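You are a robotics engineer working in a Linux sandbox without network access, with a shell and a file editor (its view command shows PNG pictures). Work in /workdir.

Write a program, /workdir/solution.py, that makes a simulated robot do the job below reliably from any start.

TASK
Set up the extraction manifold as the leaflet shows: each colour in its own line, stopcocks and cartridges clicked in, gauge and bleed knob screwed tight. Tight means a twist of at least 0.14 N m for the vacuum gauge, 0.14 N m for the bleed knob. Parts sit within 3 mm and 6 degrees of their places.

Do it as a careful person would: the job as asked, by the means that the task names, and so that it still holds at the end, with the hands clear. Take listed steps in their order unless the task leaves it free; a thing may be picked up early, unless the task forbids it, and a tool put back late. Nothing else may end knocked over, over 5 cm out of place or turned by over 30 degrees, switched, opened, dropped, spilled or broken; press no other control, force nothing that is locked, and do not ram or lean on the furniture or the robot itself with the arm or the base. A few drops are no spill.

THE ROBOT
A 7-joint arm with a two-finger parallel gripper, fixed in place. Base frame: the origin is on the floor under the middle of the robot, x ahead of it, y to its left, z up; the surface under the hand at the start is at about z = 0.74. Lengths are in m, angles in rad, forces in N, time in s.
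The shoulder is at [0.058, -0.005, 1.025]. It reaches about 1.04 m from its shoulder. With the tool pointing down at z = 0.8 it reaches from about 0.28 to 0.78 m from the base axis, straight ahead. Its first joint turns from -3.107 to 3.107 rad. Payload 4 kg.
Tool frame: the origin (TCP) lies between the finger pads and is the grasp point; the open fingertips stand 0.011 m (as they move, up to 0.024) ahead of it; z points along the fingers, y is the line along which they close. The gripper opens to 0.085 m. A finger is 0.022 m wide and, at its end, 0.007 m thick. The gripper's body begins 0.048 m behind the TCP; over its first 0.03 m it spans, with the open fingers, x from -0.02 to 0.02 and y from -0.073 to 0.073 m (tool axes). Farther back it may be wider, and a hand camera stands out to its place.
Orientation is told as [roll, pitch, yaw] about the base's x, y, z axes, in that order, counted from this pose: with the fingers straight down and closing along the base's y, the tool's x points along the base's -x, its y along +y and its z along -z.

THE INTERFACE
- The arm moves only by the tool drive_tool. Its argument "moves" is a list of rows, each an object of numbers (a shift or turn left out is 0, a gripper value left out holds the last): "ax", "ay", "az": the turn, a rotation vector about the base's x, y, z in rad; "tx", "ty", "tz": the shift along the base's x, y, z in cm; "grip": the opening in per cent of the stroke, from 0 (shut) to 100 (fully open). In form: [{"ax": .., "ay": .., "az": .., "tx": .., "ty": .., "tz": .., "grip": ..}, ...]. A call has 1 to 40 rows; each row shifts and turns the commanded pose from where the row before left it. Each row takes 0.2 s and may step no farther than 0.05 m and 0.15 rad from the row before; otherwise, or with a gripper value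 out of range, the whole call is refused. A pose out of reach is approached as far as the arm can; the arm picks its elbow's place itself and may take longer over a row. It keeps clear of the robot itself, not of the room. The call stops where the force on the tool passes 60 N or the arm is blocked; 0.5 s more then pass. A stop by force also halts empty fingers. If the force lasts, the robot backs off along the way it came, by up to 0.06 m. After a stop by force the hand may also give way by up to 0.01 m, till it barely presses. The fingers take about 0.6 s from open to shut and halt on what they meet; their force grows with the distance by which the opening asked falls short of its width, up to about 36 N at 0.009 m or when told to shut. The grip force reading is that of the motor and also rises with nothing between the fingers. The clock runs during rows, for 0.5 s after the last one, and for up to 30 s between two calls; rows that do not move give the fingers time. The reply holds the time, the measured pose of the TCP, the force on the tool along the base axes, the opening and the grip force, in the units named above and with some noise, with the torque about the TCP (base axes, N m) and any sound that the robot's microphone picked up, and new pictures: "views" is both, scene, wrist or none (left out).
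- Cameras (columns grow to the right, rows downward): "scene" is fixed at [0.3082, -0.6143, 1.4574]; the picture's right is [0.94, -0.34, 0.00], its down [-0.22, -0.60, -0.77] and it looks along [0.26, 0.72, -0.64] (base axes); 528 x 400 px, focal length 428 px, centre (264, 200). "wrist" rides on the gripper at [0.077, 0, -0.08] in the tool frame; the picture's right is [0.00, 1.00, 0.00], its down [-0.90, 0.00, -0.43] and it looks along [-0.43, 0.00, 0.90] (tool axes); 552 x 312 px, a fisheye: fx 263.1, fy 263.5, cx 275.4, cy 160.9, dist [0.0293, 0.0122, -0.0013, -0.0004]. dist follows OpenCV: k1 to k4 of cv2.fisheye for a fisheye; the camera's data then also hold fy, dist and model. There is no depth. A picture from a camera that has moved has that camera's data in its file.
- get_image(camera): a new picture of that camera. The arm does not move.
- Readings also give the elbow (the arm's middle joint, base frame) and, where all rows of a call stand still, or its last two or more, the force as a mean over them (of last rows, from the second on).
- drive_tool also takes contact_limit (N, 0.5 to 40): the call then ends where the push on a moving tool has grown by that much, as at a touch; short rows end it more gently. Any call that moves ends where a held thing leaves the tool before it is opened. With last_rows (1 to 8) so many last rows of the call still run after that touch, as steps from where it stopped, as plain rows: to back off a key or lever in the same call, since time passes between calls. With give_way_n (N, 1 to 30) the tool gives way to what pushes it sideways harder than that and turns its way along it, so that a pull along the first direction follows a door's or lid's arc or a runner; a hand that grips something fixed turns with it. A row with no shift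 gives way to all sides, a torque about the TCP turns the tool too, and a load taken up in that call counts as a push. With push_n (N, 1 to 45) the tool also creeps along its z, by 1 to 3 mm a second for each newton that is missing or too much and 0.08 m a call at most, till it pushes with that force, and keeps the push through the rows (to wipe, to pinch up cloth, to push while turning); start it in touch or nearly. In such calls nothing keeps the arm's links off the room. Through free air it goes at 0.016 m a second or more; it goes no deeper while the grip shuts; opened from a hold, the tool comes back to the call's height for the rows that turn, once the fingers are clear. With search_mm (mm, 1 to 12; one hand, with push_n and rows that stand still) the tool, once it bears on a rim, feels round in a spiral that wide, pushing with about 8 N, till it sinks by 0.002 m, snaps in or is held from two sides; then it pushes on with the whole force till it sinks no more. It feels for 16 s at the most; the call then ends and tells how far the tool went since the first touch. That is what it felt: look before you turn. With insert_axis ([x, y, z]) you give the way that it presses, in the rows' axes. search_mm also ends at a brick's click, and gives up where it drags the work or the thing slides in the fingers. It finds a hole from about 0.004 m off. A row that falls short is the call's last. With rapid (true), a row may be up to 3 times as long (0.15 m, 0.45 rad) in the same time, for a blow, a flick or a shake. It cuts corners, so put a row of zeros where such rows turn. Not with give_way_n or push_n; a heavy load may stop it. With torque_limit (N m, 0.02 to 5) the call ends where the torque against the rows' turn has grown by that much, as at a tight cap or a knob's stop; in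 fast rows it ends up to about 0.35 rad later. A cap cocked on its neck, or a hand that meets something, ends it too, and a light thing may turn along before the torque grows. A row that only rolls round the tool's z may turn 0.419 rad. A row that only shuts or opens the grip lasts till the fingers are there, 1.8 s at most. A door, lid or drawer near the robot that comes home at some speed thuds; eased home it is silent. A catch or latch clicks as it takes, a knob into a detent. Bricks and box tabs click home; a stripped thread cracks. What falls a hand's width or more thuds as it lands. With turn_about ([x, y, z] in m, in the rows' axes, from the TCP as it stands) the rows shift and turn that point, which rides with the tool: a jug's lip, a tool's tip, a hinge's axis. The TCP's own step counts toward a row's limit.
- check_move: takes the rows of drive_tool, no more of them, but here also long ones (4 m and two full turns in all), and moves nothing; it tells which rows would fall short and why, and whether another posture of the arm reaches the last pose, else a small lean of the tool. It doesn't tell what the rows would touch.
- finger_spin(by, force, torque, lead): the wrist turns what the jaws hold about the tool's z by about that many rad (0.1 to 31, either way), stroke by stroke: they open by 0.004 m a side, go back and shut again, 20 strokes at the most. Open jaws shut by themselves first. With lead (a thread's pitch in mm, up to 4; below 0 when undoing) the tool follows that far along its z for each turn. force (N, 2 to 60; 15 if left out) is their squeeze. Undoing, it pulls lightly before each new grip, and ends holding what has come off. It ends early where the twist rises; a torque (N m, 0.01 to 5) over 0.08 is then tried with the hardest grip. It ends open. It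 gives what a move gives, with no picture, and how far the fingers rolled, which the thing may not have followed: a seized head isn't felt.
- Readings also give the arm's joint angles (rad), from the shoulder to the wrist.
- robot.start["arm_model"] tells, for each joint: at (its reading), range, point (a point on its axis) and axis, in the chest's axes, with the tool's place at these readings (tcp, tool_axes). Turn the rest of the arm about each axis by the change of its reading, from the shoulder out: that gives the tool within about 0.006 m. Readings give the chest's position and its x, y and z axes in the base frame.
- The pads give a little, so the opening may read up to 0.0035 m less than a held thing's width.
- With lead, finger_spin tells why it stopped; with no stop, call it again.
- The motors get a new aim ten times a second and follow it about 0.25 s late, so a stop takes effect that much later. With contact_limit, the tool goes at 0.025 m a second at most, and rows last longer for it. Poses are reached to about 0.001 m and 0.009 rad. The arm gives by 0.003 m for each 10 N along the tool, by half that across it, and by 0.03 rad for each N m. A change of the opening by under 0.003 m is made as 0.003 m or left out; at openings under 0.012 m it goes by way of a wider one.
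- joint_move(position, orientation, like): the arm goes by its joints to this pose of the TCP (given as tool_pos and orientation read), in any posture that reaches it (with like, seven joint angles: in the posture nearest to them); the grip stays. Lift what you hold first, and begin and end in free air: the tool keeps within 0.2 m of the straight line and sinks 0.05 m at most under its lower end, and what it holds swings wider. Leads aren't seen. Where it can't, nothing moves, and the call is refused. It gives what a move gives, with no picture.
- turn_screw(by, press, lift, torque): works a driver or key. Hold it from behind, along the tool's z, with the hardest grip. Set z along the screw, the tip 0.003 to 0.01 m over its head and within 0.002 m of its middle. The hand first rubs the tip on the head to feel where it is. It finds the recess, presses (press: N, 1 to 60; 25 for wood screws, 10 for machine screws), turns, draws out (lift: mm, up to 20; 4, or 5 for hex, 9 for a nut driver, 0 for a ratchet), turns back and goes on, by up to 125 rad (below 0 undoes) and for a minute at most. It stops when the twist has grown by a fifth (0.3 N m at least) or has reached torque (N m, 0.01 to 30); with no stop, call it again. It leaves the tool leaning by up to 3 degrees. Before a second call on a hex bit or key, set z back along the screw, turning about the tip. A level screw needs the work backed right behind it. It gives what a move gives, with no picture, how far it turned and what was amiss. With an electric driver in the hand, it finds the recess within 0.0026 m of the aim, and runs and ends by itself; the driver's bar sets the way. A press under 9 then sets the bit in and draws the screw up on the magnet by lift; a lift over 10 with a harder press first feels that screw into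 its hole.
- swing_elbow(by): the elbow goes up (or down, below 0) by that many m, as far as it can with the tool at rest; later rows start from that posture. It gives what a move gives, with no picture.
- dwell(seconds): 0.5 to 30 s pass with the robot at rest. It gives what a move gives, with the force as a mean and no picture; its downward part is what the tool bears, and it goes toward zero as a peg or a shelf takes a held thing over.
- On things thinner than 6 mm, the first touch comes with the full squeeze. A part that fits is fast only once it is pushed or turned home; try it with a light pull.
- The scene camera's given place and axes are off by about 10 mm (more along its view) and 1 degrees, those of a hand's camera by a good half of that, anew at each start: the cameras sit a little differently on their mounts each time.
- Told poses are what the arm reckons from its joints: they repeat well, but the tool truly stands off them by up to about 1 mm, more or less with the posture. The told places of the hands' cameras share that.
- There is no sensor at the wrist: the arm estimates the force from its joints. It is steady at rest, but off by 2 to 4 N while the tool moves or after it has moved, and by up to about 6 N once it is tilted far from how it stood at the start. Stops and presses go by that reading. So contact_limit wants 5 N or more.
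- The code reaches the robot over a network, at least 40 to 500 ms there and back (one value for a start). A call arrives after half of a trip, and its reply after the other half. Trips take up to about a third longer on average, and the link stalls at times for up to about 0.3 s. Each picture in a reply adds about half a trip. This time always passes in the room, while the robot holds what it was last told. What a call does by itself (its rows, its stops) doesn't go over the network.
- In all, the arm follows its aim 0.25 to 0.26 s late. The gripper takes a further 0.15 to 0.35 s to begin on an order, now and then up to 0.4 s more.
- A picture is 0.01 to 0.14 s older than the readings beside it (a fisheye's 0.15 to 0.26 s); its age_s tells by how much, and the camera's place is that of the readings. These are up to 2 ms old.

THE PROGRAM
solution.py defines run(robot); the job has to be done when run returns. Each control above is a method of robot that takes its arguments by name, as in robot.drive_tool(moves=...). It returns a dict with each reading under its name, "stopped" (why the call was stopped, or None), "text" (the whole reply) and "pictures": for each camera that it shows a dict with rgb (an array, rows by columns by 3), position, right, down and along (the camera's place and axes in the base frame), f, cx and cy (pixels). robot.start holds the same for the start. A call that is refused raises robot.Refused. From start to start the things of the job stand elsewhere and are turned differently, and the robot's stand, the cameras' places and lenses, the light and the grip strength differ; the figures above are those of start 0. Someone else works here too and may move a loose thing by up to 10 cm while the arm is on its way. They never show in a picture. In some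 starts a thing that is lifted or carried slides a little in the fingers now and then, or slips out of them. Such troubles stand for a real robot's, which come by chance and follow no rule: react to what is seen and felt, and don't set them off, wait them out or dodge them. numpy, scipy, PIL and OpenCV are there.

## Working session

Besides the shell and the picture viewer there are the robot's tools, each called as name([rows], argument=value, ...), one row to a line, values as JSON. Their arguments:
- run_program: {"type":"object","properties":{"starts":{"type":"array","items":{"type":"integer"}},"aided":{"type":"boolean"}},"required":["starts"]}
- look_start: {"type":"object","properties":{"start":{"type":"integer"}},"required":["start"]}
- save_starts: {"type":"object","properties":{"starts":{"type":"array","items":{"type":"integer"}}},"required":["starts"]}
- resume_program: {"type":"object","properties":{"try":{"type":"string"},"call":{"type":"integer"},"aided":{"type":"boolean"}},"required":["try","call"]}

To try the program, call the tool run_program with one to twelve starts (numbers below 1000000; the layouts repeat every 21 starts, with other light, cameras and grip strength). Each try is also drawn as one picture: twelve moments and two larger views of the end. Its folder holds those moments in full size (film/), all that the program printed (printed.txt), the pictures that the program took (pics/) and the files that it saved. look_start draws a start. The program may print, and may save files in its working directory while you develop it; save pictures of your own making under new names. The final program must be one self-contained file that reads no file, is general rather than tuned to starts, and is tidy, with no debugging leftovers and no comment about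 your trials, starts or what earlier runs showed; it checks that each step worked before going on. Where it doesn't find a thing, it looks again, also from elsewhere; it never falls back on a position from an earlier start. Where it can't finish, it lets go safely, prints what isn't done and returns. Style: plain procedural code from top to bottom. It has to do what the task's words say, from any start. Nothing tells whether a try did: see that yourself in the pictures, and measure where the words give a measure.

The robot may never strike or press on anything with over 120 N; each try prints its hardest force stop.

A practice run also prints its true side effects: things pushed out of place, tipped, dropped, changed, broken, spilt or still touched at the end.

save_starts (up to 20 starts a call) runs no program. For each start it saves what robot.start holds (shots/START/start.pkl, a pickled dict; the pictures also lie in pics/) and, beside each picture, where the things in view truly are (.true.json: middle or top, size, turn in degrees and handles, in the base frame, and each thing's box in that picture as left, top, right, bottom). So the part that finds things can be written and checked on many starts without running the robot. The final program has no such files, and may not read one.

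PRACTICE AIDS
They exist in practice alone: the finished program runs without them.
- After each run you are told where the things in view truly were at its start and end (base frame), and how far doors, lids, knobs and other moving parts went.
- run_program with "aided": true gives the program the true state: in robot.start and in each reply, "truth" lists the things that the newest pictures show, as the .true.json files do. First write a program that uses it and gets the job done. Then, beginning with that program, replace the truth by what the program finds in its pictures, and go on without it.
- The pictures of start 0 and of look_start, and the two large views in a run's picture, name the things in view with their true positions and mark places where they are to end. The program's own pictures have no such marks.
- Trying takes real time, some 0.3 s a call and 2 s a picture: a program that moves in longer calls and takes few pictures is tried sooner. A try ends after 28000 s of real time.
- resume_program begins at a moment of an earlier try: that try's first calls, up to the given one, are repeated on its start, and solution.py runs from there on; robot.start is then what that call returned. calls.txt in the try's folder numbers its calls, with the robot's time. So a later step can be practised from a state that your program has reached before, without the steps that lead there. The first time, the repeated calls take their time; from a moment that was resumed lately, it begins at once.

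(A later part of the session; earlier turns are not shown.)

```bash
cd /workdir && cat src/c_search.py src/d_motion.py
```

```text
# ---------------------------------------------------------------- searching

CELL = 0.0025


def worth(picture, blockers):
    """How much each pixel counts: nothing on the fingers and blockers, little near them."""
    height, width = picture["layers"].shape[1:]
    mask = framed(picture, np.stack(np.meshgrid(np.arange(width), np.arange(height)), -1)).astype(np.uint8)
    for shape in [picture["fingers"]] + blockers:
        for piece in zip(*picked(shape, shape[3] != GLASS)):
            pixels = project(picture, surface(*piece[:3], max(piece[1].max() / 2, 0.005)))
            if framed(picture, pixels).any():
                cv2.fillConvexPoly(mask, cv2.convexHull(pixels.round().astype(np.int32)), 0)
    return np.clip((cv2.distanceTransform(mask, cv2.DIST_L2, 3) - 2) / 4, 0, 1)


def plan_of(pictures, low, high, blockers=()):
    """Readies the pictures to be seen from above, over the area from low to high."""
    xs, ys = (a + CELL * np.arange(4 * np.ceil((b - a) / CELL / 4)) for a, b in zip(low, high))
    return {"grid": np.stack(np.meshgrid(xs, ys, indexing="ij"), -1),
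            "views": [(picture, worth(picture, list(blockers))) for picture in pictures]}


def slices(plan, level, layer):
    """Each picture's layer on the plan's cells at a height, with where it is valid and its weight."""
    size = plan["grid"].shape[1::-1]
    rough = cv2.resize(plan["grid"], None, fx=0.25, fy=0.25, interpolation=cv2.INTER_AREA)
    rough = np.dstack([rough, np.full(rough.shape[:2], level)])
    for picture, valid in plan["views"]:
        pixels = cv2.resize(project(picture, rough).astype(np.float32), size)
        valid = cv2.remap(valid, pixels, None, cv2.INTER_LINEAR)
        near = cv2.resize(np.linalg.norm(rough - picture["pose"][:3, 3], axis=2).astype(np.float32) ** -4, size)
        yield cv2.remap(picture["layers"][layer], pixels, None, cv2.INTER_LINEAR), valid, valid * near


def evidence(plan, level, look, radius):
    """Up to 1 for each cell: whether a spot of this look and radius shows there, at that height."""
    if (level, look, radius) not in plan:
        total, weights = 0, 5.0
        for values, valid, weight in slices(plan, level, min(look, DARK)):
            both = np.dstack([values * valid, valid + 1e-4])
            inner = cv2.GaussianBlur(both, (0, 0), 0.55 * radius / CELL)
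            outer = cv2.blur(both, (2 * round(2.2 * radius / CELL) + 1,) * 2)
            rise = (inner[..., 0] / inner[..., 1] - outer[..., 0] / outer[..., 1]) * (-1 if look == DARK else 1)
            total, weights = total + weight * rise / (abs(rise) + 0.05), weights + weight
        plan[level, look, radius] = np.tanh(2 * total / weights)
    return plan[level, look, radius]


def spots(shape):
    """The shape as spots seen from above: on coloured and pale pieces, and inside bright and dark rims.

    Each has a place, a look, a radius and a weight.
    """
    coloured, pale = [], []
    for frame, half, _, look in zip(*picked(shape, (shape[3] <= TINTED) | (shape[3] == PALE))):
        extent = abs(frame[:3, :3]) @ half
        long = extent[:2].argmax()
        radius, count = extent[1 - long], max(1, round(extent[long] / extent[1 - long] / 1.5))
        for step in ((np.arange(count) + 0.5) / count * 2 - 1) * extent[long]:
            if 0.0015 < radius < 0.02:
                spot = frame[:3, 3] + step * np.eye(3)[long], min(look, BRIGHT), max(radius, 0.003)
                (pale if look == PALE else coloured).append(spot)
    points, across, looks = edges(shape, (TABLE + 0.8) * UP)
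    radius = max(0.003, np.ptp(points, axis=0).max() / 40)
    inside = points - 0.4 * radius * across / np.linalg.norm(across, axis=1)[:, None]
    rims = [(point, look, radius) for point, look in zip(inside, looks) if look in (DARK, BRIGHT)]
    groups = (coloured, 2), (pale, min(len(pale) / 3, 1)), (rims[::len(rims) // 24 + 1], min(len(rims) / 12, 1.5))
    return [spot + (weight / len(group),) for group, weight in groups for spot in group]


def guesses(plan, shape, rests):
    """The poses, with scores, in which the shape's spots agree best with the plan."""
    found = []
    for rest, turns in rests:
        marks = spots(placed(shape, rest))
        for yaw in turns:
            score = 0
            for point, look, radius, weight in marks:
                shown = evidence(plan, round(point[2] / 0.004) * 0.004, look, round(radius, 3))
                x, y, _ = apply(pose(yaw=yaw), point) / CELL
                shown = cv2.warpAffine(shown, np.float32([[1, 0, -y], [0, 1, -x]]), shown.shape[::-1])
                score = score + shown * float(weight / sum(mark[3] for mark in marks))
            for _ in range(max(4, 16 // len(turns))):
                i, j = np.unravel_index(score.argmax(), score.shape)
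                found.append((float(score[i, j]), plan["grid"][i, j], pose(*plan["grid"][i, j], yaw=yaw) @ rest))
                cv2.circle(score, (int(j), int(i)), 8, -1, -1)
    kept = []
    for score, place, T in sorted(found, key=lambda guess: -guess[0]):
        rivals = [other for _, there, other in kept if np.linalg.norm(place - there) < 0.015]
        unlike = all(np.trace(other[:3, :3].T @ T[:3, :3]) < 2.5 or abs(other[2, 3] - T[2, 3]) > 0.005 for other in rivals)
        if len(kept) < 24 and len(rivals) < 4 and unlike and (not kept or score > kept[0][0] - 0.25):
            kept.append((score, place, T))
    return [(score, T) for score, _, T in kept]


def rests_of(kind):
    """The ways in which a thing may rest at the origin, each with the turns worth trying."""
    def turns(count):
        return np.arange(count) * 2 * np.pi / count

    def lying(height, roll=0.0, pitch=np.pi / 2):
        return pose(z=TABLE + height, pitch=pitch) @ pose(z=-HEIGHT[kind] / 2, yaw=roll), turns(16)

    if kind == "stopcock":
        return [lying(0.007, roll) for roll in (0.33, -0.6, -1.57, -2.54, -3.47)] + [(pose(z=TABLE + 0.0125), turns(8))]
    if kind == "cup":
        return [(pose(z=TABLE), [0]), (pose(z=TABLE + 0.006), [0]), lying(0.0142), lying(0.0142, pitch=1.134)]
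    if kind in ROWS:
        return [lying(0.008)]
    if kind in ("leaflet", "apparatus"):
        return [(pose(z=TABLE), np.linspace(-0.1, 0.1, 7))]
    return [(pose(z=TABLE), turns(1 if kind in STUDS else 120))]


def stands(T):
    return T[2, 2] > 0.9


def middle_of(kind, T):
    return apply(T, [0, 0, HEIGHT.get(kind, 0.04) / 2])


def best_views(pictures, point, count):
    """The nearest pictures that show the point. Those from straight above come later, as tops glare there."""
    def drawback(picture):
        way = picture["pose"][:3, 3] - point
        return np.linalg.norm(way) * (1.3 if way[2] > 0.93 * np.linalg.norm(way) else 1)

    shown = [p for p in pictures if framed(p, project(p, point), 20)
             and cast(p["fingers"], p["pose"][:3, 3], point[None])[1][0] > 1]
    return sorted(shown, key=drawback)[:count]


def settle(kind, shape, T, pictures, blockers):
    """Fits a thing that rests on something: it may shift, turn and roll, but hardly rise or tip."""
    turn = 0 if kind in HEIGHT and kind != "stopcock" else 0.3
    if stands(T):
        tip = 0.015 if kind in HEIGHT and T[2, 3] > TABLE + 0.002 else 0
        frame, spreads = pose(*middle_of(kind, T), yaw_of(T)), (0.01, 0.01, tip / 30, tip, tip, turn)
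    else:
        frame = pose(*middle_of(kind, T), np.arctan2(T[1, 2], T[0, 2]))
        spreads = (0.01, 0.01, 0.0002, turn, 0.02, 0.3)
    return fit(shape, T, pictures, spreads, frame, blockers)


def trails(picture, point, colour):
    """Whether the colour at a point runs on far from it, as from a plug along its cable."""
    layer, (u, v) = picture["layers"][colour], project(picture, point).astype(int)
    patches = cv2.connectedComponents((layer >= 0.3 * layer[v - 1:v + 2, u - 1:u + 2].mean()).astype(np.uint8))[1]
    length = np.ptp(np.argwhere(patches == patches[v, u]), axis=0).max() / picture["focal"][0]
    return length * np.linalg.norm(picture["pose"][:3, 3] - point) > 0.06


def likeliest(kind, shape, tried, pictures, blockers):
    """The best of some guesses after each was fitted, and the share of its edges that were met."""
    best = (-1, None, 0)
    for score, T in tried:
        views = best_views(pictures, middle_of(kind, T), 3)
        if views:
            plug = kind == "stopcock" and not stands(T) and np.mean(
                [trails(view, middle_of(kind, T), shape[3].min()) for view in views]) > 0.6
            T, met = settle(kind, shape, T, views, blockers)
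            met &= not plug
            best = max(best, (score / 2 + share_of(met, 80), T, share_of(met)), key=lambda entry: entry[0])
    return best[1:]


def recognise(kind, shape, T, pictures, blockers):
    """Fits a thing near T. One that lies is also tried end for end, and in its other ways of lying."""
    tried = [(0, T)]
    if not stands(T):
        x, y, _ = middle_of(kind, T)
        tried += [(0, pose(x, y, yaw=np.arctan2(T[1, 2], T[0, 2]) + flip) @ rest)
                  for rest, _ in rests_of(kind) if not stands(rest) for flip in (0, np.pi)]
    return likeliest(kind, shape, tried, pictures, blockers)


def find(kind, shape, pictures, low, high, blockers):
    """The likeliest pose of a thing in an area, and the share of its edges that show there."""
    tried = guesses(plan_of(pictures, low, high, blockers), shape, rests_of(kind))
    T, share = likeliest(kind, shape, tried, pictures, blockers)
    return (T, share) if T is None else recognise(kind, shape, T, pictures, blockers)


def table_edge(pictures, low, high, axis, sense):
    """Where the grey table ends along an axis, if the pictures show that."""
    plan = plan_of(pictures, low, high)
    tint, light, weight = (sum(values ** power * weight for values, _, weight in slices(plan, TABLE, layer)).sum(1 - axis)
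                           for layer, power in ((TINTED, 1), (DARK, 1), (DARK, 0)))
    profile = (tint / (light + 1e-6))[::sense]
    rises = np.array([profile[i:i + 12].min() - np.median(profile[i - 12:i]) for i in range(12, len(profile) - 12)])
    rises[weight[::sense][24:] < 100] = 0
    places = (plan["grid"][:, 0, 0], plan["grid"][0, :, 1])[axis][::sense][12:-12]
    return places[rises.argmax()] if rises.max() > 0.14 else None


def calibrated(pictures, shape, T):
    """The hand camera's error on its mount, from pictures of one thing taken from several sides.

    Also gives the share of the thing's edges that were met.
    """
    spreads = np.r_[[0.008] * 3, [0.015] * 3, 0.02, 0.02, 0, 0, 0, 0.1, [0.0004] * 3 * len(pictures)]
    total = np.zeros(len(spreads))
    for reach in (20, 14, 9, 6, 4, 2.5, 1.5, 1.5):
        parts = []
        for i, picture in enumerate(pictures):
            picture["pose"], own = picture["told"] @ screw(total[:6]), slice(12 + 3 * i, 15 + 3 * i)
            here = pose(*total[own]) @ T @ screw(total[6:12])
            sighting = measure(picture, placed(shape, here), reach, [])
            by_thing, offsets, _ = equations(sighting, here, reach)
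            rows = np.zeros((len(offsets), len(total)))
            rows[:, :6], rows[:, 6:12] = -equations(sighting, picture["pose"], reach)[0], by_thing
            rows[:, own] = equations(sighting, pose(), reach)[0][:, :3]
            parts.append((rows, offsets, sighting[3] & (abs(sighting[1]) < 0.9)))
        rows, offsets, met = joined(parts)
        total = total + solve(rows, offsets, spreads, total)
    return screw(total[:6]), met.mean()


# ---------------------------------------------------------------- the arm

DOWN = np.diag([-1.0, 1, -1, 1])
SHOULDER = np.array([0.06, 0, 1.0248])
UPPER_ARM, FOREARM, WRIST_TO_TCP = 0.4207, 0.3144, 0.3095
LIMITS = np.array([3.05, 2.2, 3.05, 2.53, 3.05, 2.04, 3.05])

# The robot, its last readings, and what is known of the things. Filled by run().
state = {}


def posture(T):
    """Joint angles that put the tool at T with the elbow up."""
    wrist = T[:3, 3] - WRIST_TO_TCP * T[:3, 2] - SHOULDER
    bend = np.arccos(np.clip((wrist @ wrist - UPPER_ARM ** 2 - FOREARM ** 2) / (2 * UPPER_ARM * FOREARM), -1, 1))
    turn = np.arctan2(wrist[1], wrist[0])
    lean = np.arctan2(np.hypot(*wrist[:2]), wrist[2]) - np.arctan2(FOREARM * np.sin(bend), UPPER_ARM + FOREARM * np.cos(bend))
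    M = inverse(pose(yaw=turn, pitch=lean + bend)) @ T @ pose(yaw=np.pi)
    twist, nod, roll = -np.arctan2(M[1, 2], M[0, 2]), np.arccos(np.clip(M[2, 2], -1, 1)), -np.arctan2(M[2, 1], -M[2, 0])
    both = (np.array([turn, lean, 0, bend, twist, nod, roll]),
            np.array([turn, lean, 0, bend, wrap(twist + np.pi), -nod, wrap(roll + np.pi)]))
    return max(both, key=lambda joints: min(leeway(joints), 0.3) - 0.05 * abs(joints[4]))


def leeway(joints):
    """How far the joints are from their limits and the elbow from straight."""
    return min((LIMITS - abs(joints)).min(), joints[3] - 0.2)


def tool_at(joints):
    elbow = pose(*SHOULDER, *joints[:2]) @ pose(z=UPPER_ARM, yaw=-joints[2], pitch=joints[3])
    wrist = elbow @ pose(z=FOREARM, yaw=-joints[4], pitch=joints[5])
    return wrist @ pose(z=WRIST_TO_TCP, yaw=np.pi - joints[6])


def within_reach(T):
    """T, drawn in toward the robot as far as the arm needs."""
    wrist = T[:3, 3] - WRIST_TO_TCP * T[:3, 2] - SHOULDER
    allowed = np.sqrt(max(0.729 ** 2 - wrist[2] ** 2, 0))
    return pose(*wrist[:2] * min(allowed / np.hypot(*wrist[:2]) - 1, 0)) @ T


def note(reply):
    """Takes over a reply's readings."""
    tool = pose(*reply["tool_pos"])
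    tool[:3, :3] = Rotation.from_euler("xyz", reply["orientation"]).as_matrix()
    state.update(tool=tool @ DOWN, gap=reply["finger_gap"], joints=np.array(reply["joint angles"]))
    if state["held"]:
        if "left the tool" in (reply["stopped"] or "") or state["gap"] < PARTS[state["held"][0]].width - 0.003:
            state["held"] = None
            raise Stuck("it slipped out of the fingers")
        state["things"][state["held"]] = state["tool"] @ state["hold"]
    return reply


def call(control, **arguments):
    return note(getattr(state["robot"], control)(**arguments))


def move(*goals, step=0.04, gap=None, **options):
    """Drives the tool in straight lines through the goals."""
    rows, here = [], state["tool"]
    for goal in goals:
        change = np.r_[goal[:3, 3] - here[:3, 3], unscrew(goal @ inverse(here))[3:]]
        count = int(max(1, np.ceil(np.linalg.norm(change[:3]) / step), np.ceil(np.linalg.norm(change[3:]) / 0.14)))
        change = change * [100, 100, 100, 1, 1, 1] / count
        rows += [dict(zip(("tx", "ty", "tz", "ax", "ay", "az"), change.tolist())) for _ in range(count)]
        here = goal
    if gap is not None:
        rows[0]["grip"] = min(100 * gap / OPEN, 100)
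    for first in range(0, len(rows), 40):
        reply = call("drive_tool", moves=rows[first:first + 40], **options)
        if reply["stopped"]:
            break
    return reply


def jaws(gap):
    return call("drive_tool", moves=[{"grip": float(np.clip(100 * gap / OPEN, 0, 100))}])


def photograph():
    """A picture from the hand camera, with the arm at rest."""
    raw = call("drive_tool", moves=[{}], views="wrist")["pictures"]["wrist"]
    picture = develop(raw, state["tool"], state["gap"])
    picture["pose"] = picture["told"] @ state["mount"]
    trace_picture(picture)  #DBG
    return picture


# ---------------------------------------------------------------- keeping clear

def called(name):
    return name[0] if len(name) == 1 else f"{name[0]} of the {COLOURS[name[1]]} line"


def others(*names):
    """The shapes of all known things but these, where they are."""
    return [placed(shape_of(*name), T) for name, T in state["things"].items() if name not in names]


def obstacles(*names):
    shape = joined(others(*names) + [solids(state["room"])])
    return picked(shape, shape[1].min(1) > 0.0003)


def outside_of(name):
    """Points all over a thing, in its own frame, without margins."""
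    shape = shape_of(*name)
    return np.insert(np.concatenate([surface(*piece[:3], 0.012) for piece in zip(*shape)]), 3, 0, axis=1)


def laden_hand():
    """The hand as it is, with what it holds."""
    body = hand(round(state["gap"], 3))
    if state["held"]:
        body = np.r_[body, np.insert(apply(state["hold"], outside_of(state["held"])[:, :3]), 3, 0, axis=1)]
    return body


def clearance(body, T, shape):
    return (distances(shape, apply(T, body[:, :3])) - body[:, 3]).min()


def ease(T, rise=0.03):
    """How well the arm can work at T and a little above: about 0.5 at best, minus infinity if not at all."""
    joints = posture(T)
    room = min(leeway(joints), leeway(posture(raised(T, rise))))
    if room < 0.05 or T[2, 2] > -0.55:
        return -np.inf
    return 0.5 * min(room / 0.45, 1) - 0.6 * np.arccos(min(-T[2, 2], 1)) - 0.02 * abs(joints[6]) - max(0.3 - abs(joints[5]), 0)


def crowding(T, gap, shape):
    """How tight it is for the hand to come down to T: from 0 to 1, infinity if it would touch."""
    least = 0.015
    for height in (0, 0.012, 0.03, 0.06):
        least = min(least, clearance(hand(round(gap, 3)), raised(T, height), shape))
        if least < 0.001:
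            return np.inf
    return 1 - np.sqrt(least / 0.015)


def best_of(options, loss):
    """Of the options (merit, item), the one whose merit is highest after its item's loss."""
    best = (-np.inf, None)
    for merit, item in sorted(options, key=lambda option: -option[0]):
        if merit > best[0]:
            best = max(best, (merit - loss(item), item), key=lambda option: option[0])
    return best


def ascent(T, level):
    """Poses from T up to a level, drawing in where the arm can't reach."""
    rise = level - T[2, 3]
    return [within_reach(raised(T, height)) for height in np.linspace(0, rise, int(np.ceil(rise / 0.035)) + 1)[1:]] \
        if rise > 0.002 else []


def travel(goal):
    """Takes the hand, with what it holds, up, across and down to the goal.

    A long way leads over whatever low thing may have been put there unseen.
    """
    body, shape, start = laden_hand(), obstacles(state["held"]), state["tool"]
    wanted = min(clearance(body, start, shape), clearance(body, goal, shape), 0.02) - 0.002
    if abs(posture(goal) - posture(start)).max() < 0.35 and abs(posture(goal) - state["joints"]).max() < 0.7 and all(
            clearance(body, start @ screw(share * unscrew(inverse(start) @ goal)), shape) > wanted
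            for share in np.linspace(0, 1, 8)):
        return arrived(move(goal), goal)
    routes, unseen = [], TABLE + min(0.03 + apart(start, goal) / 2, 0.1)
    cluttered = joined([shape, solids([box(0.2, 1.2, -1, 1, 0.6, unseen, PLAIN)])])
    for level in np.arange(min(start[2, 3], goal[2, 3]), 1.2, 0.025):
        up, down = ascent(start, level), ascent(goal, level)
        first, last = ([start] + up)[-1], ([goal] + down)[-1]
        begin = state["joints"] + (posture(first) - posture(start)) * [1, 1, 0, 1, 0, 0, 0]
        begin[5] -= np.cos(begin[4]) * (begin - state["joints"])[[1, 3]].sum()
        error = first[:3, 3] - tool_at(begin)[:3, 3]
        across = [pose(*(1 - share) * error) @ tool_at(begin + share * (posture(last) - begin))
                  for share in np.linspace(0, 1, 21)]
        margin = min([clearance(body, T, cluttered) - 0.022 for T in across]
                     + [clearance(body, T, shape) - min(wanted, 0.002) for T in up + down])
        routes.append((min(margin, 0), -level, up, across, down))
        if margin >= 0:
            break
    _, _, up, across, down = max(routes, key=lambda route: route[:2])
    trace_route(routes)  #DBG
    if up:
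        arrived(move(*up), up[-1])
    swing(across)
    if down:
        arrived(move(*down[-2::-1], goal), goal)


def swing(path):
    """Goes to the path's end by the joints or, where that is refused, along the path."""
    goal = path[-1]
    orientation = Rotation.from_matrix((goal @ DOWN)[:3, :3]).as_euler("xyz")
    try:
        reply = call("joint_move", position=goal[:3, 3].tolist(), orientation=orientation.tolist(), like=posture(goal).tolist())
    except state["robot"].Refused:
        trace("   REFUSED", state["tool"][:3, 3], state["joints"], goal[:3, 3], posture(goal))  #DBG
        reply = move(*path[1:])
    arrived(reply, goal)


def arrived(reply, goal, within=0.01):
    if apart(state["tool"], goal) > within:
        raise Stuck(f"the arm stopped short ({reply['stopped']})")


def view_pose(point, distance, yaw, lean):
    """The tool's pose from which the camera looks at the point."""
    return pose(*point, yaw, lean) @ DOWN @ pose(*-(CAMERA + distance * SIGHT))


def look_at(point, distance, yaw=np.pi, lean=0.0):
    """A picture of the point from about that distance and lean, the yaw counted from the point's bearing."""
    body, shape, options = laden_hand(), obstacles(state["held"]), []
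    for more, turn, tip in itertools.product((0, 0.03, 0.07, 0.12), (0, -0.3, 0.3, -0.8, 0.8), (0, 0.3, 0.6)):
        T = within_reach(view_pose(point, distance + more, np.arctan2(point[1], point[0]) + yaw + turn, lean + tip))
        off = np.linalg.norm(np.cross(point - apply(T, CAMERA), T[:3, :3] @ SIGHT))
        options.append((min(ease(T, 0), -1) - 10 * (more + off) - abs(turn) - tip, T))
    _, T = best_of(options, lambda T: 0 if clearance(body, T, shape) > 0.025 else np.inf)
    if T is None:
        raise Stuck("there is no room to look")
    travel(T)
    return photograph()
```

```bash
cd /workdir && cat src/e_things.py src/z_debug.py
```

```text
# ---------------------------------------------------------------- knowing where things are

SEEN = 0.26     # the share of its edges that a thing shows at least


def family(name):
    """A thing and all that stands in or on it."""
    return [name] + [kin for part, host in state["on"].items() if host == name for kin in family(part)]


def figure(name):
    """The shape of a thing's family, in the thing's own frame."""
    back = inverse(state["things"][name])
    return joined([placed(shape_of(*kin), back @ state["things"][kin]) for kin in family(name)])


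def shift(name, T):
    change = T @ inverse(state["things"][name])
    for kin in family(name):
        state["things"][kin] = change @ state["things"][kin]


def confirmed(name, pictures):
    """Whether the pictures show the thing near its known pose, which is then corrected."""
    T, share = recognise(name[0], shape_of(*name), state["things"][name], pictures, others(name))
    trace_fit("confirm", name, T, share, pictures)  #DBG
    if share > SEEN:
        shift(name, T)
    return share > SEEN


def overhead(x, y):
    """A picture straight down from high over the table."""
    travel(within_reach(view_pose((x, y, TABLE), 0.4, np.pi, 0.447)))
    return photograph()


def overview():
    """Pictures of all the table."""
    rows = (0.40, 0.57, 0.74)
    return [overhead(x, state["end"] - 0.17 - 0.23 * column) for column in range(4) for x in rows[::(-1) ** column]]


def seek(name, pictures, low, high, rejected=()):
    """Takes the likeliest place in an area for the thing's, and gives the share of its edges that show there."""
    known = name in state["things"]
    T, share = find(name[0], figure(name) if known else shape_of(*name), pictures, np.maximum(low, state["area"][0]),
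                    np.minimum(high, state["area"][1]), others(*family(name)) + list(rejected))
    trace_fit("seek", name, T, share, pictures)  #DBG
    if T is None:
        raise Stuck(f"the {called(name)} can't be seen")
    if known:
        shift(name, T)
    state["things"][name] = T
    return share


def recheck(name, picture, point):
    """Corrects a thing's pose a little about a point. Gives false if the picture should show it there but doesn't."""
    T, met = fit(shape_of(*name), state["things"][name], [picture], (0.0005, 0.0005, 0, 0, 0, 0.002), pose(*point), others(name))
    if len(met) > 50: trace_fit("recheck", name, T, share_of(met), [picture])  #DBG
    if len(met) > 50 and share_of(met) > 0.4:
        shift(name, T)
    return len(met) <= 50 or share_of(met) > SEEN


def close_looks(name):
    """Two pictures of a thing's known place, from different sides."""
    point = middle_of(name[0], state["things"][name])
    if name[0] in HEIGHT:
        return [look_at(point, 0.17, yaw, 0.1) for yaw in (2.3, -2.3)]
    across = yaw_of(state["things"][name]) - np.arctan2(point[1], point[0])
    return [look_at(point, 0.23, across + side, 0) for side in (np.pi / 2, -np.pi / 2)]


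def locate(name):
    """Makes sure of a thing's pose by two close looks, which it gives.

    If the thing is gone, it is sought nearby and then all over the table, leaving out what was mistaken for it.
    """
    base, rejected = name, []
    while base in state["on"]:
        base = state["on"][base]
    for attempt in range(7):
        pictures = close_looks(name)
        if confirmed(name, pictures[1:]) and confirmed(name, pictures):
            return pictures
        x, y, _ = middle_of(base[0], state["things"][base])
        if attempt == 0:
            wide = [look_at(np.array([x, y, TABLE]), 0.36, yaw, 0.3) for yaw in (-1.9, np.pi, 1.9)]
            seek(base, wide, (x - 0.2, y - 0.2), (x + 0.2, y + 0.2))
        elif attempt < 6:
            wide = overview() if attempt in (1, 4) else wide
            rejected = [] if attempt == 5 else rejected + [solids([cylinder(0.015, TABLE, TABLE + 0.04, PLAIN, x, y)])]
            seek(base, wide, *state["area"], rejected)
    raise Stuck(f"the {called(name)} can't be found")


def explore():
    """Finds the table's ends and gives pictures of all of it. A shelf stands beyond its left end."""
    pictures = []
    for y in (-0.1, 0.1, 0.3, 0.5):
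        pictures.append(overhead(0.45, y))
        end = state["end"] = table_edge(pictures, (0.36, -0.3), (0.6, 0.8), 1, 1)
        if end is not None:
            break
    else:
        raise Stuck("the table's end can't be seen")
    state["room"].append(box(0, 1.2, end + 0.02, end + 0.5, 0, 2, PLAIN))
    pictures = overview()
    front = table_edge(pictures, (0.1, -0.3), (0.5, 0.2), 0, -1)
    if front is None:
        raise Stuck("the table's front can't be seen")
    state["room"].append(box(front + 0.68, front + 1, -1, 1, 0, 2, PLAIN))
    state["area"] = np.array([[front + 0.025, end - 1.1], [front + 0.66, end - 0.02]])
    trace("table", front, end)  #DBG
    return pictures


def calibrate(pictures, close):
    """Learns from pictures of the lid how the camera sits on its mount."""
    lid = state["things"]["lid",]
    state["mount"], share = calibrated(close + best_views(pictures, lid[:3, 3], 4 if close else 7), shape_of("lid"), lid)
    for picture in pictures + close:
        picture["pose"] = picture["told"] @ state["mount"]
    trace("mount", unscrew(state["mount"]) * 1000, share)  #DBG
    return share


def sort_rack():
    """Tells which colour stands in which place of the rack."""
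    name, things = ("full rack",), state["things"]
    pictures = locate(name)
    rack = things["rack",] = things.pop(name)
    for kind, row in ROWS.items():
        shares = [[share_of(settle(kind, shape_of(kind, line), rack @ pose(x, row, 0.004), pictures, [])[1]) for x in SLOTS]
                  for line in range(4)]
        order = max(itertools.permutations(range(4)), key=lambda order: np.array(shares)[range(4), order].sum())
        trace(kind, order, np.round(shares, 2).tolist())  #DBG
        for line, slot in enumerate(order):
            things[kind, line], state["on"][kind, line] = rack @ pose(SLOTS[slot], row, 0.004), ("rack",)


def survey():
    """Calibrates the camera and finds all things."""
    large = [("lid",), ("carrier",), ("chamber",), ("leaflet",), ("apparatus",), ("full rack",), ("holder",)]
    pictures = explore()
    for _ in range(3):
        state["things"] = {}
        seek(("lid",), pictures, *state["area"])
        calibrate(pictures, [])
        for name in large:
            seek(name, pictures, *state["area"])
        close = locate(("lid",))
        point = middle_of("lid", state["things"]["lid",])
        close += [look_at(point, 0.18, yaw, lean) for yaw, lean in ((0.55, 0), (2.3, 0), (np.pi, 0.6), (-2.3, 0), (-0.55, 0))]
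        if calibrate(pictures, close) > 0.5:
            break
        pictures = overview()
    else:
        raise Stuck("the camera can't be calibrated")
    for name in large:
        confirmed(name, pictures)
    small = [("stopcock", line) for line in range(4)] + [("gauge",), ("bleed knob",)] + [("cup", line) for line in range(4)]
    for name in [name for name in small if seek(name, pictures + close, *state["area"]) < 0.4]:
        locate(name)
    sort_rack()


# ---- development only
import pickle, time, traceback, base64
np.set_printoptions(precision=2, suppress=True, linewidth=200)
DBG = dict(calls=0, pics=0, clock=0, truth=[], fits=[], snaps={}, t0=time.process_time())
LOG = open("log.txt", "w")
def fmt(a): return f"{a:.3f}" if isinstance(a, (float, np.floating)) else str(a)
def short(name): return name[0] + (str(name[1]) if len(name) > 1 else "")
def trace(tag, *args): print(f"[{DBG['calls']} {DBG['clock']:.0f}s cpu{time.process_time() - DBG['t0']:.0f}] {tag}", *map(fmt, args), file=LOG, flush=True)
_note = note
def note(reply):
    DBG["clock"] = reply["clock"]; DBG["truth"] = reply.get("truth") or DBG["truth"]; DBG["reply"] = reply
    if "heard" in reply["text"]: trace("   HEARD", [l for l in reply["text"].split("\n") if "heard" in l])
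    if reply["stopped"] and "as much as was asked" not in reply["stopped"] and "torque asked" not in reply["stopped"]: trace("   STOP", reply["stopped"][:150], reply["ft_force"])
    return _note(reply)
def call(control, **arguments):
    reply = getattr(state["robot"], control)(**arguments)
    DBG["calls"] += 1
    return note(reply)
def trace_picture(p):
    DBG["pics"] += 1; p["id"] = DBG["pics"]; p["gap"] = state["gap"]; p["truth"] = DBG["reply"].get("truth", [])
def trace_route(routes):
    m = max(r[0] for r in routes)
    if m < 0: trace("   ROUTE margin", m)
TN = {"chamber": "vacuum chamber", "carrier": "carrier", "lid": "lid", "tube": "collection", "cartridge": "cartridge", "stopcock": "stopcock", "cup": "cup"}
def truth_error(name, T, truth):
    mid = apply(T, {"chamber": [.0315, .01, .054], "stopcock": [0, -.0035, .0175], "carrier": [0, 0, .043], "lid": [0, 0, .0205]}.get(name[0], [0, 0, HEIGHT.get(name[0], 0) / 2]))
    c = [t for t in truth if TN.get(name[0], "?") in t["name"]]
    if not c: return ""
    t = min(c, key=lambda t: np.linalg.norm(mid - t["centre"]))
    if np.linalg.norm(mid - t["centre"]) > .025: return "T:none"
    s = "T:" + ",".join("%.1f" % v for v in (mid - t["centre"]) * 1000)
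    if name[0] in ("chamber", "carrier", "lid", "stopcock"):
        s += " %.1fdeg" % np.degrees(wrap((yaw_of(T) if stands(T) else heading_of(T) + np.pi / 2) - np.radians(t["yaw"])))
    return s + (" tilt%d" % t["tilt"] if t["tilt"] else "")
def trace_fit(tag, name, T, share, pictures, ref=None):
    ref = state["things"].get(name) if ref is None else ref
    if T is None: return trace("  " + tag, short(name), "none")
    d = "" if ref is None else "d " + ",".join("%.1f" % v for v in (T[:3, 3] - ref[:3, 3]) * 1000) + " r " + ",".join("%.1f" % v for v in np.degrees(unscrew(T @ inverse(ref))[3:]))
    ps = best_views(pictures, middle_of(name[0], T), 3) or pictures
    if tag == "seek": d += " at %.3f %.3f %.3f %d%s" % (*T[:3, 3], np.degrees(heading_of(T)), "" if stands(T) else " lying")
    trace("  " + tag, "#%d" % len(DBG["fits"]), short(name), "%.2f" % share, d, truth_error(name, T, ps[0]["truth"]) if ps else "")
    DBG["fits"].append(dict(tag=tag, name=name, T=T, share=share, ref=ref, things=dict(state["things"]), truth=ps[0]["truth"] if ps else [], pics=[(p["id"], p["gap"], p["pose"], p["tool"]) for p in ps]))
def trace_grasp(name, way): trace("  grasp", short(name), "gap %.4f" % state["gap"], "force", DBG["reply"]["grip_force"], "off", (state["tool"][:3, 3] - way.tool[:3, 3]) * 1000)
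def trace_seat(name, left, reply): trace("  seat", short(name), "left %.1f" % (left * 1000), "F", reply["ft_force"], "touch" if reply["stopped"] else "free")
def trace_reply(tag, r): trace("  " + tag, r["tool_pos"], r["ft_force"], r["finger_gap"], r.get("fingers rolled", ""), (r["stopped"] or "")[:60])
def trace_step(steps):
    trace("STEP", short(steps[0]))
    DBG["snaps"][DBG["calls"]] = pickle.dumps((list(steps), {k: v for k, v in state.items() if k != "robot"}))
_run = run
_print = print
def print(*a, **k):
    if "file" in k: return _print(*a, **k)
    trace("SAID", *a); _print(str(a[0])[:110])
def run(robot):
    try: _run(robot)
    except Exception: trace("CRASH", traceback.format_exc()); print(traceback.format_exc()[-300:])
    finally:
        pickle.dump(dict(fits=DBG["fits"], snaps=DBG["snaps"]), open("debug.pkl", "wb")); trace("END pics", DBG["pics"])
```

```bash
cd /workdir && cat src/f_job.py
```

```text
# ---------------------------------------------------------------- taking hold

TURNS = np.arange(24) * np.pi / 12
Grip = collections.namedtuple("Grip", "tool width final drawback")


def heading_of(T):
    """Where a lying thing's top points, or how a standing thing is turned."""
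    return yaw_of(T) if stands(T) else np.arctan2(T[1, 2], T[0, 2])


def grips(kind, T):
    """The ways to hold a part that is at T. From the final ones it can be set upright."""
    part = PARTS[kind]
    if stands(T):
        return [Grip(pose(*apply(T, [0, 0, part.level + 0.009 * lean * (kind == "lid")]), yaw, lean)
                     @ DOWN @ pose(z=-fingertip(part.width)), part.width, True, 0)
                for lean in ((0,) if kind in STUDS else (0, 0.15, 0.3, 0.45, 0.6)) for yaw in TURNS]

    def skimming(level, width, turn, lean, final, drawback):
        """The pads' lowest corners just clear the table, at this level of the part."""
        corner = pose(*apply(T, [0, 0, level])[:2], TABLE + 0.0012, heading_of(T) + turn, lean)
        return Grip(corner @ DOWN @ pose(np.copysign(0.011, lean), 0, -fingertip(width)), width, final, drawback)

    hub, middle = 0.0335 if kind == "stopcock" else part.level + 0.003, HEIGHT[kind] / 2
    ways = [skimming(hub, part.width, 0, 0.785, True, 0), skimming(hub - 0.0024, part.width, 0, 0.96, True, 0.1),
            skimming(hub + 0.013, part.width, 0, 0, False, 0), skimming(hub - 0.009, part.width, np.pi, 0, False, 0)]
    for side, lean in itertools.product((1, -1), (0, 0.4, -0.4, 0.785, -0.785)):
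        offset = side * np.copysign(0.011, lean) * (1 - abs(lean) / 0.785)
        ways.append(skimming(middle + offset, max(part.width, 0.0205), (1 - side) * np.pi / 2, lean, False, 0.4))
        if kind == "stopcock":
            way = skimming(middle, HEIGHT[kind], side * np.pi / 2, lean, False, 0.6)
            ways.append(way._replace(tool=pose(*apply(pose(yaw=heading_of(T) + np.pi / 2), [offset, 0, 0])) @ way.tool))
    return ways


def seat_of(name):
    part = PARTS[name[0]]
    x, y = STUDS.get(name[0], (LINES[name[1]] if len(name) > 1 else 0, 0))
    return state["things"][part.host,] @ pose(x, y, part.height)


def placing(name, hold):
    """The merit and the tool's pose of the best way to set a part in from this hold."""
    part, shape = PARTS[name[0]], obstacles(name)
    goals = [seat_of(name) @ pose(yaw=turn) @ inverse(hold) for turn in (TURNS if name[0] in HEIGHT else [0])]
    return best_of([(ease(T, part.depth + 0.03), T) for T in goals], lambda T: crowding(T, part.width + 0.01, shape))


def choose_grip(name):
    """The number of the best grip, and whether the part has to be put aside and taken again after it."""
    T, shape, onward = state["things"][name], obstacles(name), {}
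    ways = grips(name[0], T)

    def loss(option):
        number, aside = option
        tight, hold = crowding(ways[number].tool, ways[number].width + 0.011, shape), inverse(ways[number].tool) @ T
        if aside or tight == np.inf:
            return tight
        key = round(hold[0, 2], 1) if name[0] in HEIGHT else number
        if key not in onward:
            onward[key] = placing(name, hold)[0]
        return tight + 0.5 - onward[key]

    merits = [ease(way.tool, 0.06) - way.drawback for way in ways]
    options = [(merit, (number, False)) for number, merit in enumerate(merits) if ways[number].final]
    options += [(merit - 3, (number, True)) for number, merit in enumerate(merits)]
    merit, option = best_of(options, loss)
    trace("grip", name, option, merit)  #DBG
    if option is None:
        raise Stuck("there is no room to take hold of it")
    return option


def take(name):
    """Picks a part up. Gives whether it has to be put aside and taken again."""
    kind, things = name[0], state["things"]
    if kind in STUDS and name in state["on"]:
        raise Stuck("it is caught on its thread")
    for _ in range(4):
        pictures = locate(name)
        planned, (number, aside) = things[name], choose_grip(name)
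        way = grips(kind, planned)[number]
        jaws(max(way.width + 0.011, 0.045))
        travel(raised(way.tool, 0.06))
        pictures.append(photograph())
        if confirmed(name, pictures[2:]) and confirmed(name, pictures) and apart(planned, things[name]) < 0.005:
            break
    else:
        raise Stuck("it looks different from each side")
    way = grips(kind, things[name])[number]
    move(raised(way.tool, 0.04), gap=way.width + 0.011)
    move(raised(way.tool, 0.025))
    arrived(move(way.tool, step=0.005, contact_limit=8), way.tool, 0.003)
    jaws(way.width - 0.005 if kind == "cup" or aside else 0)
    trace_grasp(name, way)  #DBG
    if not PARTS[kind].width - 0.003 < state["gap"] < way.width + 0.003:
        raise Stuck("the fingers missed it")
    hold = inverse(state["tool"]) @ things[name]
    if way.final:
        hold = screw([0, 0, 0, *np.cross(hold[:3, 2], hold[:3, 2] * [1, 0, 1])]) @ hold
        hold[1, 3] = 0
    state["on"].pop(name, None)
    state.update(held=name, hold=hold, origin=state["tool"] @ hold)
    move(*ascent(state["tool"], state["tool"][2, 3] + 0.05), step=0.02)
    return aside


def let_go():
    """Opens the fingers and draws them up."""
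    state["held"] = None
    jaws(state["gap"] + 0.01)
    move(*ascent(state["tool"], state["tool"][2, 3] + 0.04), step=0.02)


def put_down(T):
    """Lowers the held part till it rests, about at T, and lets go."""
    goal = T @ inverse(state["hold"])
    travel(raised(goal, 0.05))
    move(raised(goal, -0.001), step=0.005, contact_limit=6)
    let_go()


def unload():
    """Frees the hand after a mishap: a part that isn't in its seat goes back where it was taken from."""
    try:
        if state["held"] and state["held"] not in state["on"]:
            put_down(state["origin"])
    except Stuck as trouble:
        print(f"While putting a part back: {trouble}.")
    let_go()


def put_aside(name):
    """Puts the held part where it is easy to take again."""
    shape, body, back = obstacles(name), outside_of(name), inverse(state["hold"])
    rest = inverse(pose(*middle_of(name[0], state["origin"])[:2], 0, heading_of(state["origin"]))) @ state["origin"]
    options = []
    for x, y in itertools.product(*(np.arange(a + 0.04, b - 0.04, 0.03) for a, b in state["area"].T)):
        for turn in (np.pi, np.pi + 0.7, np.pi - 0.7) if 0.4 < np.hypot(x, y) < 0.75 else ():
            T = pose(x, y, 0, np.arctan2(y, x) + turn) @ rest
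            room = clearance(body, T, picked(shape, shape[0][:, 2, 3] > TABLE))
            if room > 0.015:
                options.append((ease(T @ back) + ease(grips(name[0], T)[0].tool, 0.06) + 30 * room - apart(T, state["origin"]), T))
    _, T = best_of(options, lambda T: crowding(T @ back, state["gap"] + 0.01, shape)
                   + crowding(grips(name[0], T)[0].tool, 0.045, shape))
    if T is None:
        raise Stuck("there is no room to put it aside")
    put_down(T)


# ---------------------------------------------------------------- setting in

def regard_hold(picture):
    """Corrects how the held part sits in the fingers, if the picture shows it well enough."""
    name, tool = state["held"], state["tool"]
    frame = pose(*apply(tool, [0, 0, 0.015]), yaw_of(tool))
    spreads = (0.001, 0.0004, 0.003, 0, 0.01, 0 if name[0] in HEIGHT and name[0] != "stopcock" else 0.1)
    if name[0] in STUDS:
        spreads = (0.0001, 0, 0.003, 0, 0, 0)
    T, met = fit(shape_of(*name), state["things"][name], [picture], spreads, frame, others(name))
    trace_fit("hold", name, T, share_of(met), [picture])  #DBG
    if share_of(met) > SEEN:
        state["things"][name], state["hold"] = T, inverse(tool) @ T


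def lined_up(name):
    """The tool's pose that brings the held part to its seat; a round part keeps its turn."""
    seat = seat_of(name)
    if name[0] in HEIGHT:
        seat = seat @ pose(yaw=yaw_of(inverse(seat) @ state["things"][name]))
    return seat @ inverse(state["hold"])


def hover(name):
    """Brings the held part over its seat. Gives whether the thing that takes it seems to be there."""
    _, goal = placing(name, state["hold"])
    if goal is None:
        raise Stuck("there is no room to set it in")
    travel(raised(goal, PARTS[name[0]].depth + 0.03))
    picture = photograph()
    there = recheck((PARTS[name[0]].host,), picture, seat_of(name)[:3, 3])
    regard_hold(picture)
    return there


def set_in(name):
    """Lowers the held part into its seat, looking at both on the way."""
    part = PARTS[name[0]]
    if not hover(name):
        locate((part.host,))
        hover(name)
    for nudge in ((0, 0), (0, 0), (0.0015, 0), (-0.0015, 0), (0, 0.0015), (0, -0.0015)):
        move(raised(lined_up(name), part.depth + 0.01), step=0.01)
        picture = photograph()
        recheck((part.host,), picture, seat_of(name)[:3, 3])
        regard_hold(picture)
        goal = lined_up(name) @ pose(*nudge)
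        move(raised(goal, part.depth + 0.005), step=0.003)
        if part.depth > 0.02:
            move(raised(goal, 0.008), step=0.005, contact_limit=6)
        reply = move(raised(goal, -0.009), step=0.002, contact_limit=6)
        left = state["tool"][2, 3] - goal[2, 3]
        trace_seat(name, left, reply)  #DBG
        if reply["stopped"] and (clicks() if name[0] == "cartridge" else left < max(part.depth / 2, 0.003) + 0.005 * (name[0] in STUDS)):
            state["on"][name] = (part.host,)
            return
        move(raised(goal, part.depth + 0.02), step=0.01)
    raise Stuck("it doesn't go in")


def clicks():
    """Pushes the held part down firmly. Gives whether it clicked."""
    reply = move(raised(state["tool"], -0.03), step=0.0015, contact_limit=26)
    trace_reply("push", reply)  #DBG
    return "snap" in reply["text"]


def handle_error(name):
    """How far a stopcock in its port has to be turned for its handle to face the front.

    The handle shows best from behind it on either side, against the white lid.
    """
    things, shape, point = state["things"], shape_of(*name), middle_of("stopcock", seat_of(name))
    behind = yaw_of(things[name]) - np.pi / 2 - np.arctan2(point[1], point[0])
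    pictures = [look_at(point, 0.15, behind + side, -0.1) for side in (1.1, -1.1)]
    recheck(("lid",), pictures[1], point)
    if not confirmed(name, pictures):
        raise Stuck("it didn't stay in its port")

    def agreement(turn):
        turned = placed(shape, things[name] @ pose(yaw=turn))
        _, offsets, _, found = joined([measure(picture, turned, 1.5, others(name)) for picture in pictures])
        return np.sum(found * np.exp(-offsets ** 2) - 0.3)

    rough = max(np.arange(-np.pi, np.pi, 0.06), key=agreement)
    things[name] = things[name] @ pose(yaw=max(rough + np.arange(-0.06, 0.061, 0.01), key=agreement))
    trace_fit("handle", name, things[name], 1, pictures, seat_of(name))  #DBG
    return wrap(yaw_of(seat_of(name)) - yaw_of(things[name]))


def click_stopcock(name):
    """Turns a stopcock that stands loose in its port till its handle faces the front, and clicks it in."""
    part = PARTS["stopcock"]

    def above(yaw):
        return pose(*apply(seat_of(name), [0, 0, part.level]), yaw) @ DOWN @ pose(z=-fingertip(part.width))

    def sweep(yaw):
        return posture(above(yaw + error))[6] - posture(above(yaw))[6]

    for _ in range(4):
        error, shape = handle_error(name), obstacles(name)
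        _, first = best_of([(ease(above(yaw)) + ease(above(yaw + error)) - 0.2 * abs(sweep(yaw)), yaw) for yaw in TURNS],
                           lambda yaw: crowding(above(yaw), part.width + 0.011, shape))
        if first is None:
            raise Stuck("there is no room to turn it")
        jaws(part.width + 0.011)
        travel(raised(above(first), 0.025))
        arrived(move(above(first), step=0.005, contact_limit=8), above(first), 0.003)
        jaws(0)
        state.update(held=name, hold=inverse(state["tool"]) @ seat_of(name) @ pose(yaw=-error))
        move(*[above(first + share * sweep(first)) for share in (0.25, 0.5, 0.75, 1)][0 if abs(error) > 0.1 else 3:])
        if abs(error) < 0.1 and clicks():
            state["held"], state["things"][name] = None, raised(seat_of(name), -0.001)
            return
        let_go()
    raise Stuck("it doesn't click in")


def screw_tight(name):
    """Screws the held part down till the twist is well over what is asked. Takes it off again if that fails."""
    state["held"], rolled, thread = None, 0, (PARTS[name[0]].height - 0.0805) / 0.00125 * 2 * np.pi
    while rolled < 2 * thread:
        reply = call("finger_spin", by=12, force=20, torque=0.2, lead=1.25)
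        trace_reply("spin", reply)  #DBG
        rolled += max(abs(reply["fingers rolled"]), 1)
        if "rose to the torque" in (reply["stopped"] or ""):
            if rolled > 0.6 * thread:
                state["things"][name] = raised(seat_of(name), 0.0805 - PARTS[name[0]].height)
                return
            break
    for _ in range(4):
        reply = call("finger_spin", by=-15, force=20, lead=-1.25)
        trace_reply("undo", reply)  #DBG
        if state["gap"] < PARTS[name[0]].width + 0.003:
            state["held"] = name
            state["on"].pop(name)
            put_down(state["origin"])
            break
    raise Stuck("its thread doesn't take")


def sits(name):
    """Whether a look shows a loose part in its place. What it shows is kept."""
    point = middle_of(name[0], seat_of(name))
    for yaw in (np.pi, 2.0, -2.0):
        picture = look_at(point, 0.17 if name[0] in HEIGHT else 0.23, yaw, 0.1)
        recheck((PARTS[name[0]].host,), picture, point)
        home = seat_of(name)
        T, met = fit(shape_of(*name), home, [picture], (0.001, 0.001, 0.001, 0.003, 0.003, 0.02), pose(*point), others(name))
        trace_fit("sits", name, T, share_of(met), [picture], home)  #DBG
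        if share_of(met) > SEEN and apart(T, home) < 0.003:
            state["things"][name] = raised(T, home[2, 3] - T[2, 3])
            return True
    return False


def install(name):
    """Brings a part to its place and makes it fast; starts over where that goes wrong.

    A click or the twist tells that a part is fast. The others get a look.
    """
    kind, reason = name[0], "there is no hold from which to set it in"
    for _ in range(7):
        try:
            if kind not in HEIGHT:
                locate((PARTS[kind].host,))
            if take(name):
                put_aside(name)
                continue
            set_in(name)
            if kind == "stopcock":
                let_go()
                click_stopcock(name)
            if kind in STUDS:
                screw_tight(name)
            let_go()
            if kind in ("stopcock", "cartridge", *STUDS) or sits(name):
                return
            raise Stuck("it doesn't sit in its place")
        except Stuck as trouble:
            reason = trouble
            trace("TROUBLE", name, trouble)  #DBG
            unload()
    raise Stuck(f"{called(name)}: {reason}")


# ---------------------------------------------------------------- bringing the chamber within reach

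def beyond_reach(T):
    """How far the studs or ports of a chamber at T lie beyond where the hand works upright."""
    studs, ports = (np.hypot(*apply(T, points).T[:2]).max() for points in
                    ([(x, y, 0) for x, y in STUDS.values()], [(x, 0, 0) for x in LINES]))
    return max(studs - 0.745, ports - 0.72)


def slide_path():
    """The shortest free way over the table to a place where the chamber is easy to work on."""
    name = ("chamber",)
    start, shape, body = state["things"][name], obstacles(name), outside_of(name)[::3]
    standing = picked(shape, shape[0][:, 2, 3] > TABLE)
    least = min(clearance(body, start, standing) - 0.002, 0.008)

    def place(cell):
        return pose(0.02 * cell[0], 0.02 * cell[1]) @ start @ pose(yaw=0.12 * cell[2])

    def roomy(T):
        return all(crowding(T @ pose(x, y, 0.115, yaw) @ DOWN, 0.06, shape) < 0.3 for x, y in STUDS.values() for yaw in TURNS[::3])

    queue, seen = [(0, [(0, 0, 0)])], set()
    while queue:
        cost, cells = heapq.heappop(queue)
        if cells[-1] in seen or max(map(abs, cells[-1])) > 15:
            continue
        seen.add(cells[-1])
        T = place(cells[-1])
        room = clearance(body, T, standing)
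        if room < least or beyond_reach(T) > beyond_reach(start) + 0.03:
            continue
        if beyond_reach(T) < -0.015 and room > 0.02 and roomy(T):
            return [place(cell) for cell in cells]
        for step in itertools.product((-1, 0, 1), repeat=3):
            cell = tuple(a + b for a, b in zip(cells[-1], step))
            if cell not in seen:
                heapq.heappush(queue, (cost + np.linalg.norm(step) * (1 + 0.02 / max(room, 0.004)), cells + [cell]))
    raise Stuck("the chamber is out of reach and hemmed in")


def bring_chamber():
    """Slides the empty chamber nearer by one of its long walls, if it stands too far out."""
    name = ("chamber",)
    for _ in range(4):
        locate(name)
        if beyond_reach(state["things"][name]) < 0:
            return
        path, shape = slide_path(), obstacles(name)
        holds = [pose(0, side * 0.0405, 0.082, yaw, lean) @ DOWN @ pose(z=-fingertip(0.008))
                 for side in (-1, 1) for yaw in (0, np.pi) for lean in (0, 0.2, 0.4)]
        _, hold = best_of([(min(ease(T @ hold, 0.05) for T in path), hold) for hold in holds],
                          lambda hold: max(crowding(T @ hold, 0.025, shape) for T in path))
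        trace("slide", len(path), path[0][:2, 3], yaw_of(path[0]), path[-1][:2, 3], yaw_of(path[-1]), hold is not None)  #DBG
        if hold is None:
            raise Stuck("there is no room to take hold of the chamber")
        jaws(0.028)
        travel(raised(path[0] @ hold, 0.045))
        arrived(move(path[0] @ hold, step=0.005, contact_limit=8), path[0] @ hold, 0.003)
        jaws(0)
        if 0.005 < state["gap"] < 0.012:
            reply = move(*[T @ hold for T in path[1:]], step=0.005, contact_limit=25)
            trace_reply("slid", reply)  #DBG
            moved = state["tool"] @ inverse(hold)
            state["things"][name] = pose(*moved[:2, 3], TABLE, yaw_of(moved))
        jaws(0.028)
        move(*ascent(state["tool"], state["tool"][2, 3] + 0.045), step=0.01)
    raise Stuck("the chamber doesn't come within reach")


# ---------------------------------------------------------------- the job

def run(robot):
    state.update(robot=robot, things={}, on={}, held=None, mount=np.eye(4),
                 room=[box(0.2, 1.2, -1, 1, 0.6, TABLE - 0.008, PLAIN)])
    note(robot.start)
    steps = [("carrier",)] + [("tube", line) for line in range(4)] + [("lid",), ("bleed knob",), ("gauge",)]
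    steps += [(kind, line) for kind in ("stopcock", "cartridge", "cup") for line in range(4)]
    try:
        survey()
        trace_step([("chamber",)])  #DBG
        bring_chamber()
        while steps:
            trace_step(steps)  #DBG
            install(steps[0])
            steps.pop(0)
        print("The manifold is set up.")
    except (Stuck, robot.Refused) as trouble:
        print(f"Stopped at: {trouble}. Not done: {', '.join(map(called, steps))}.")
        unload()
```

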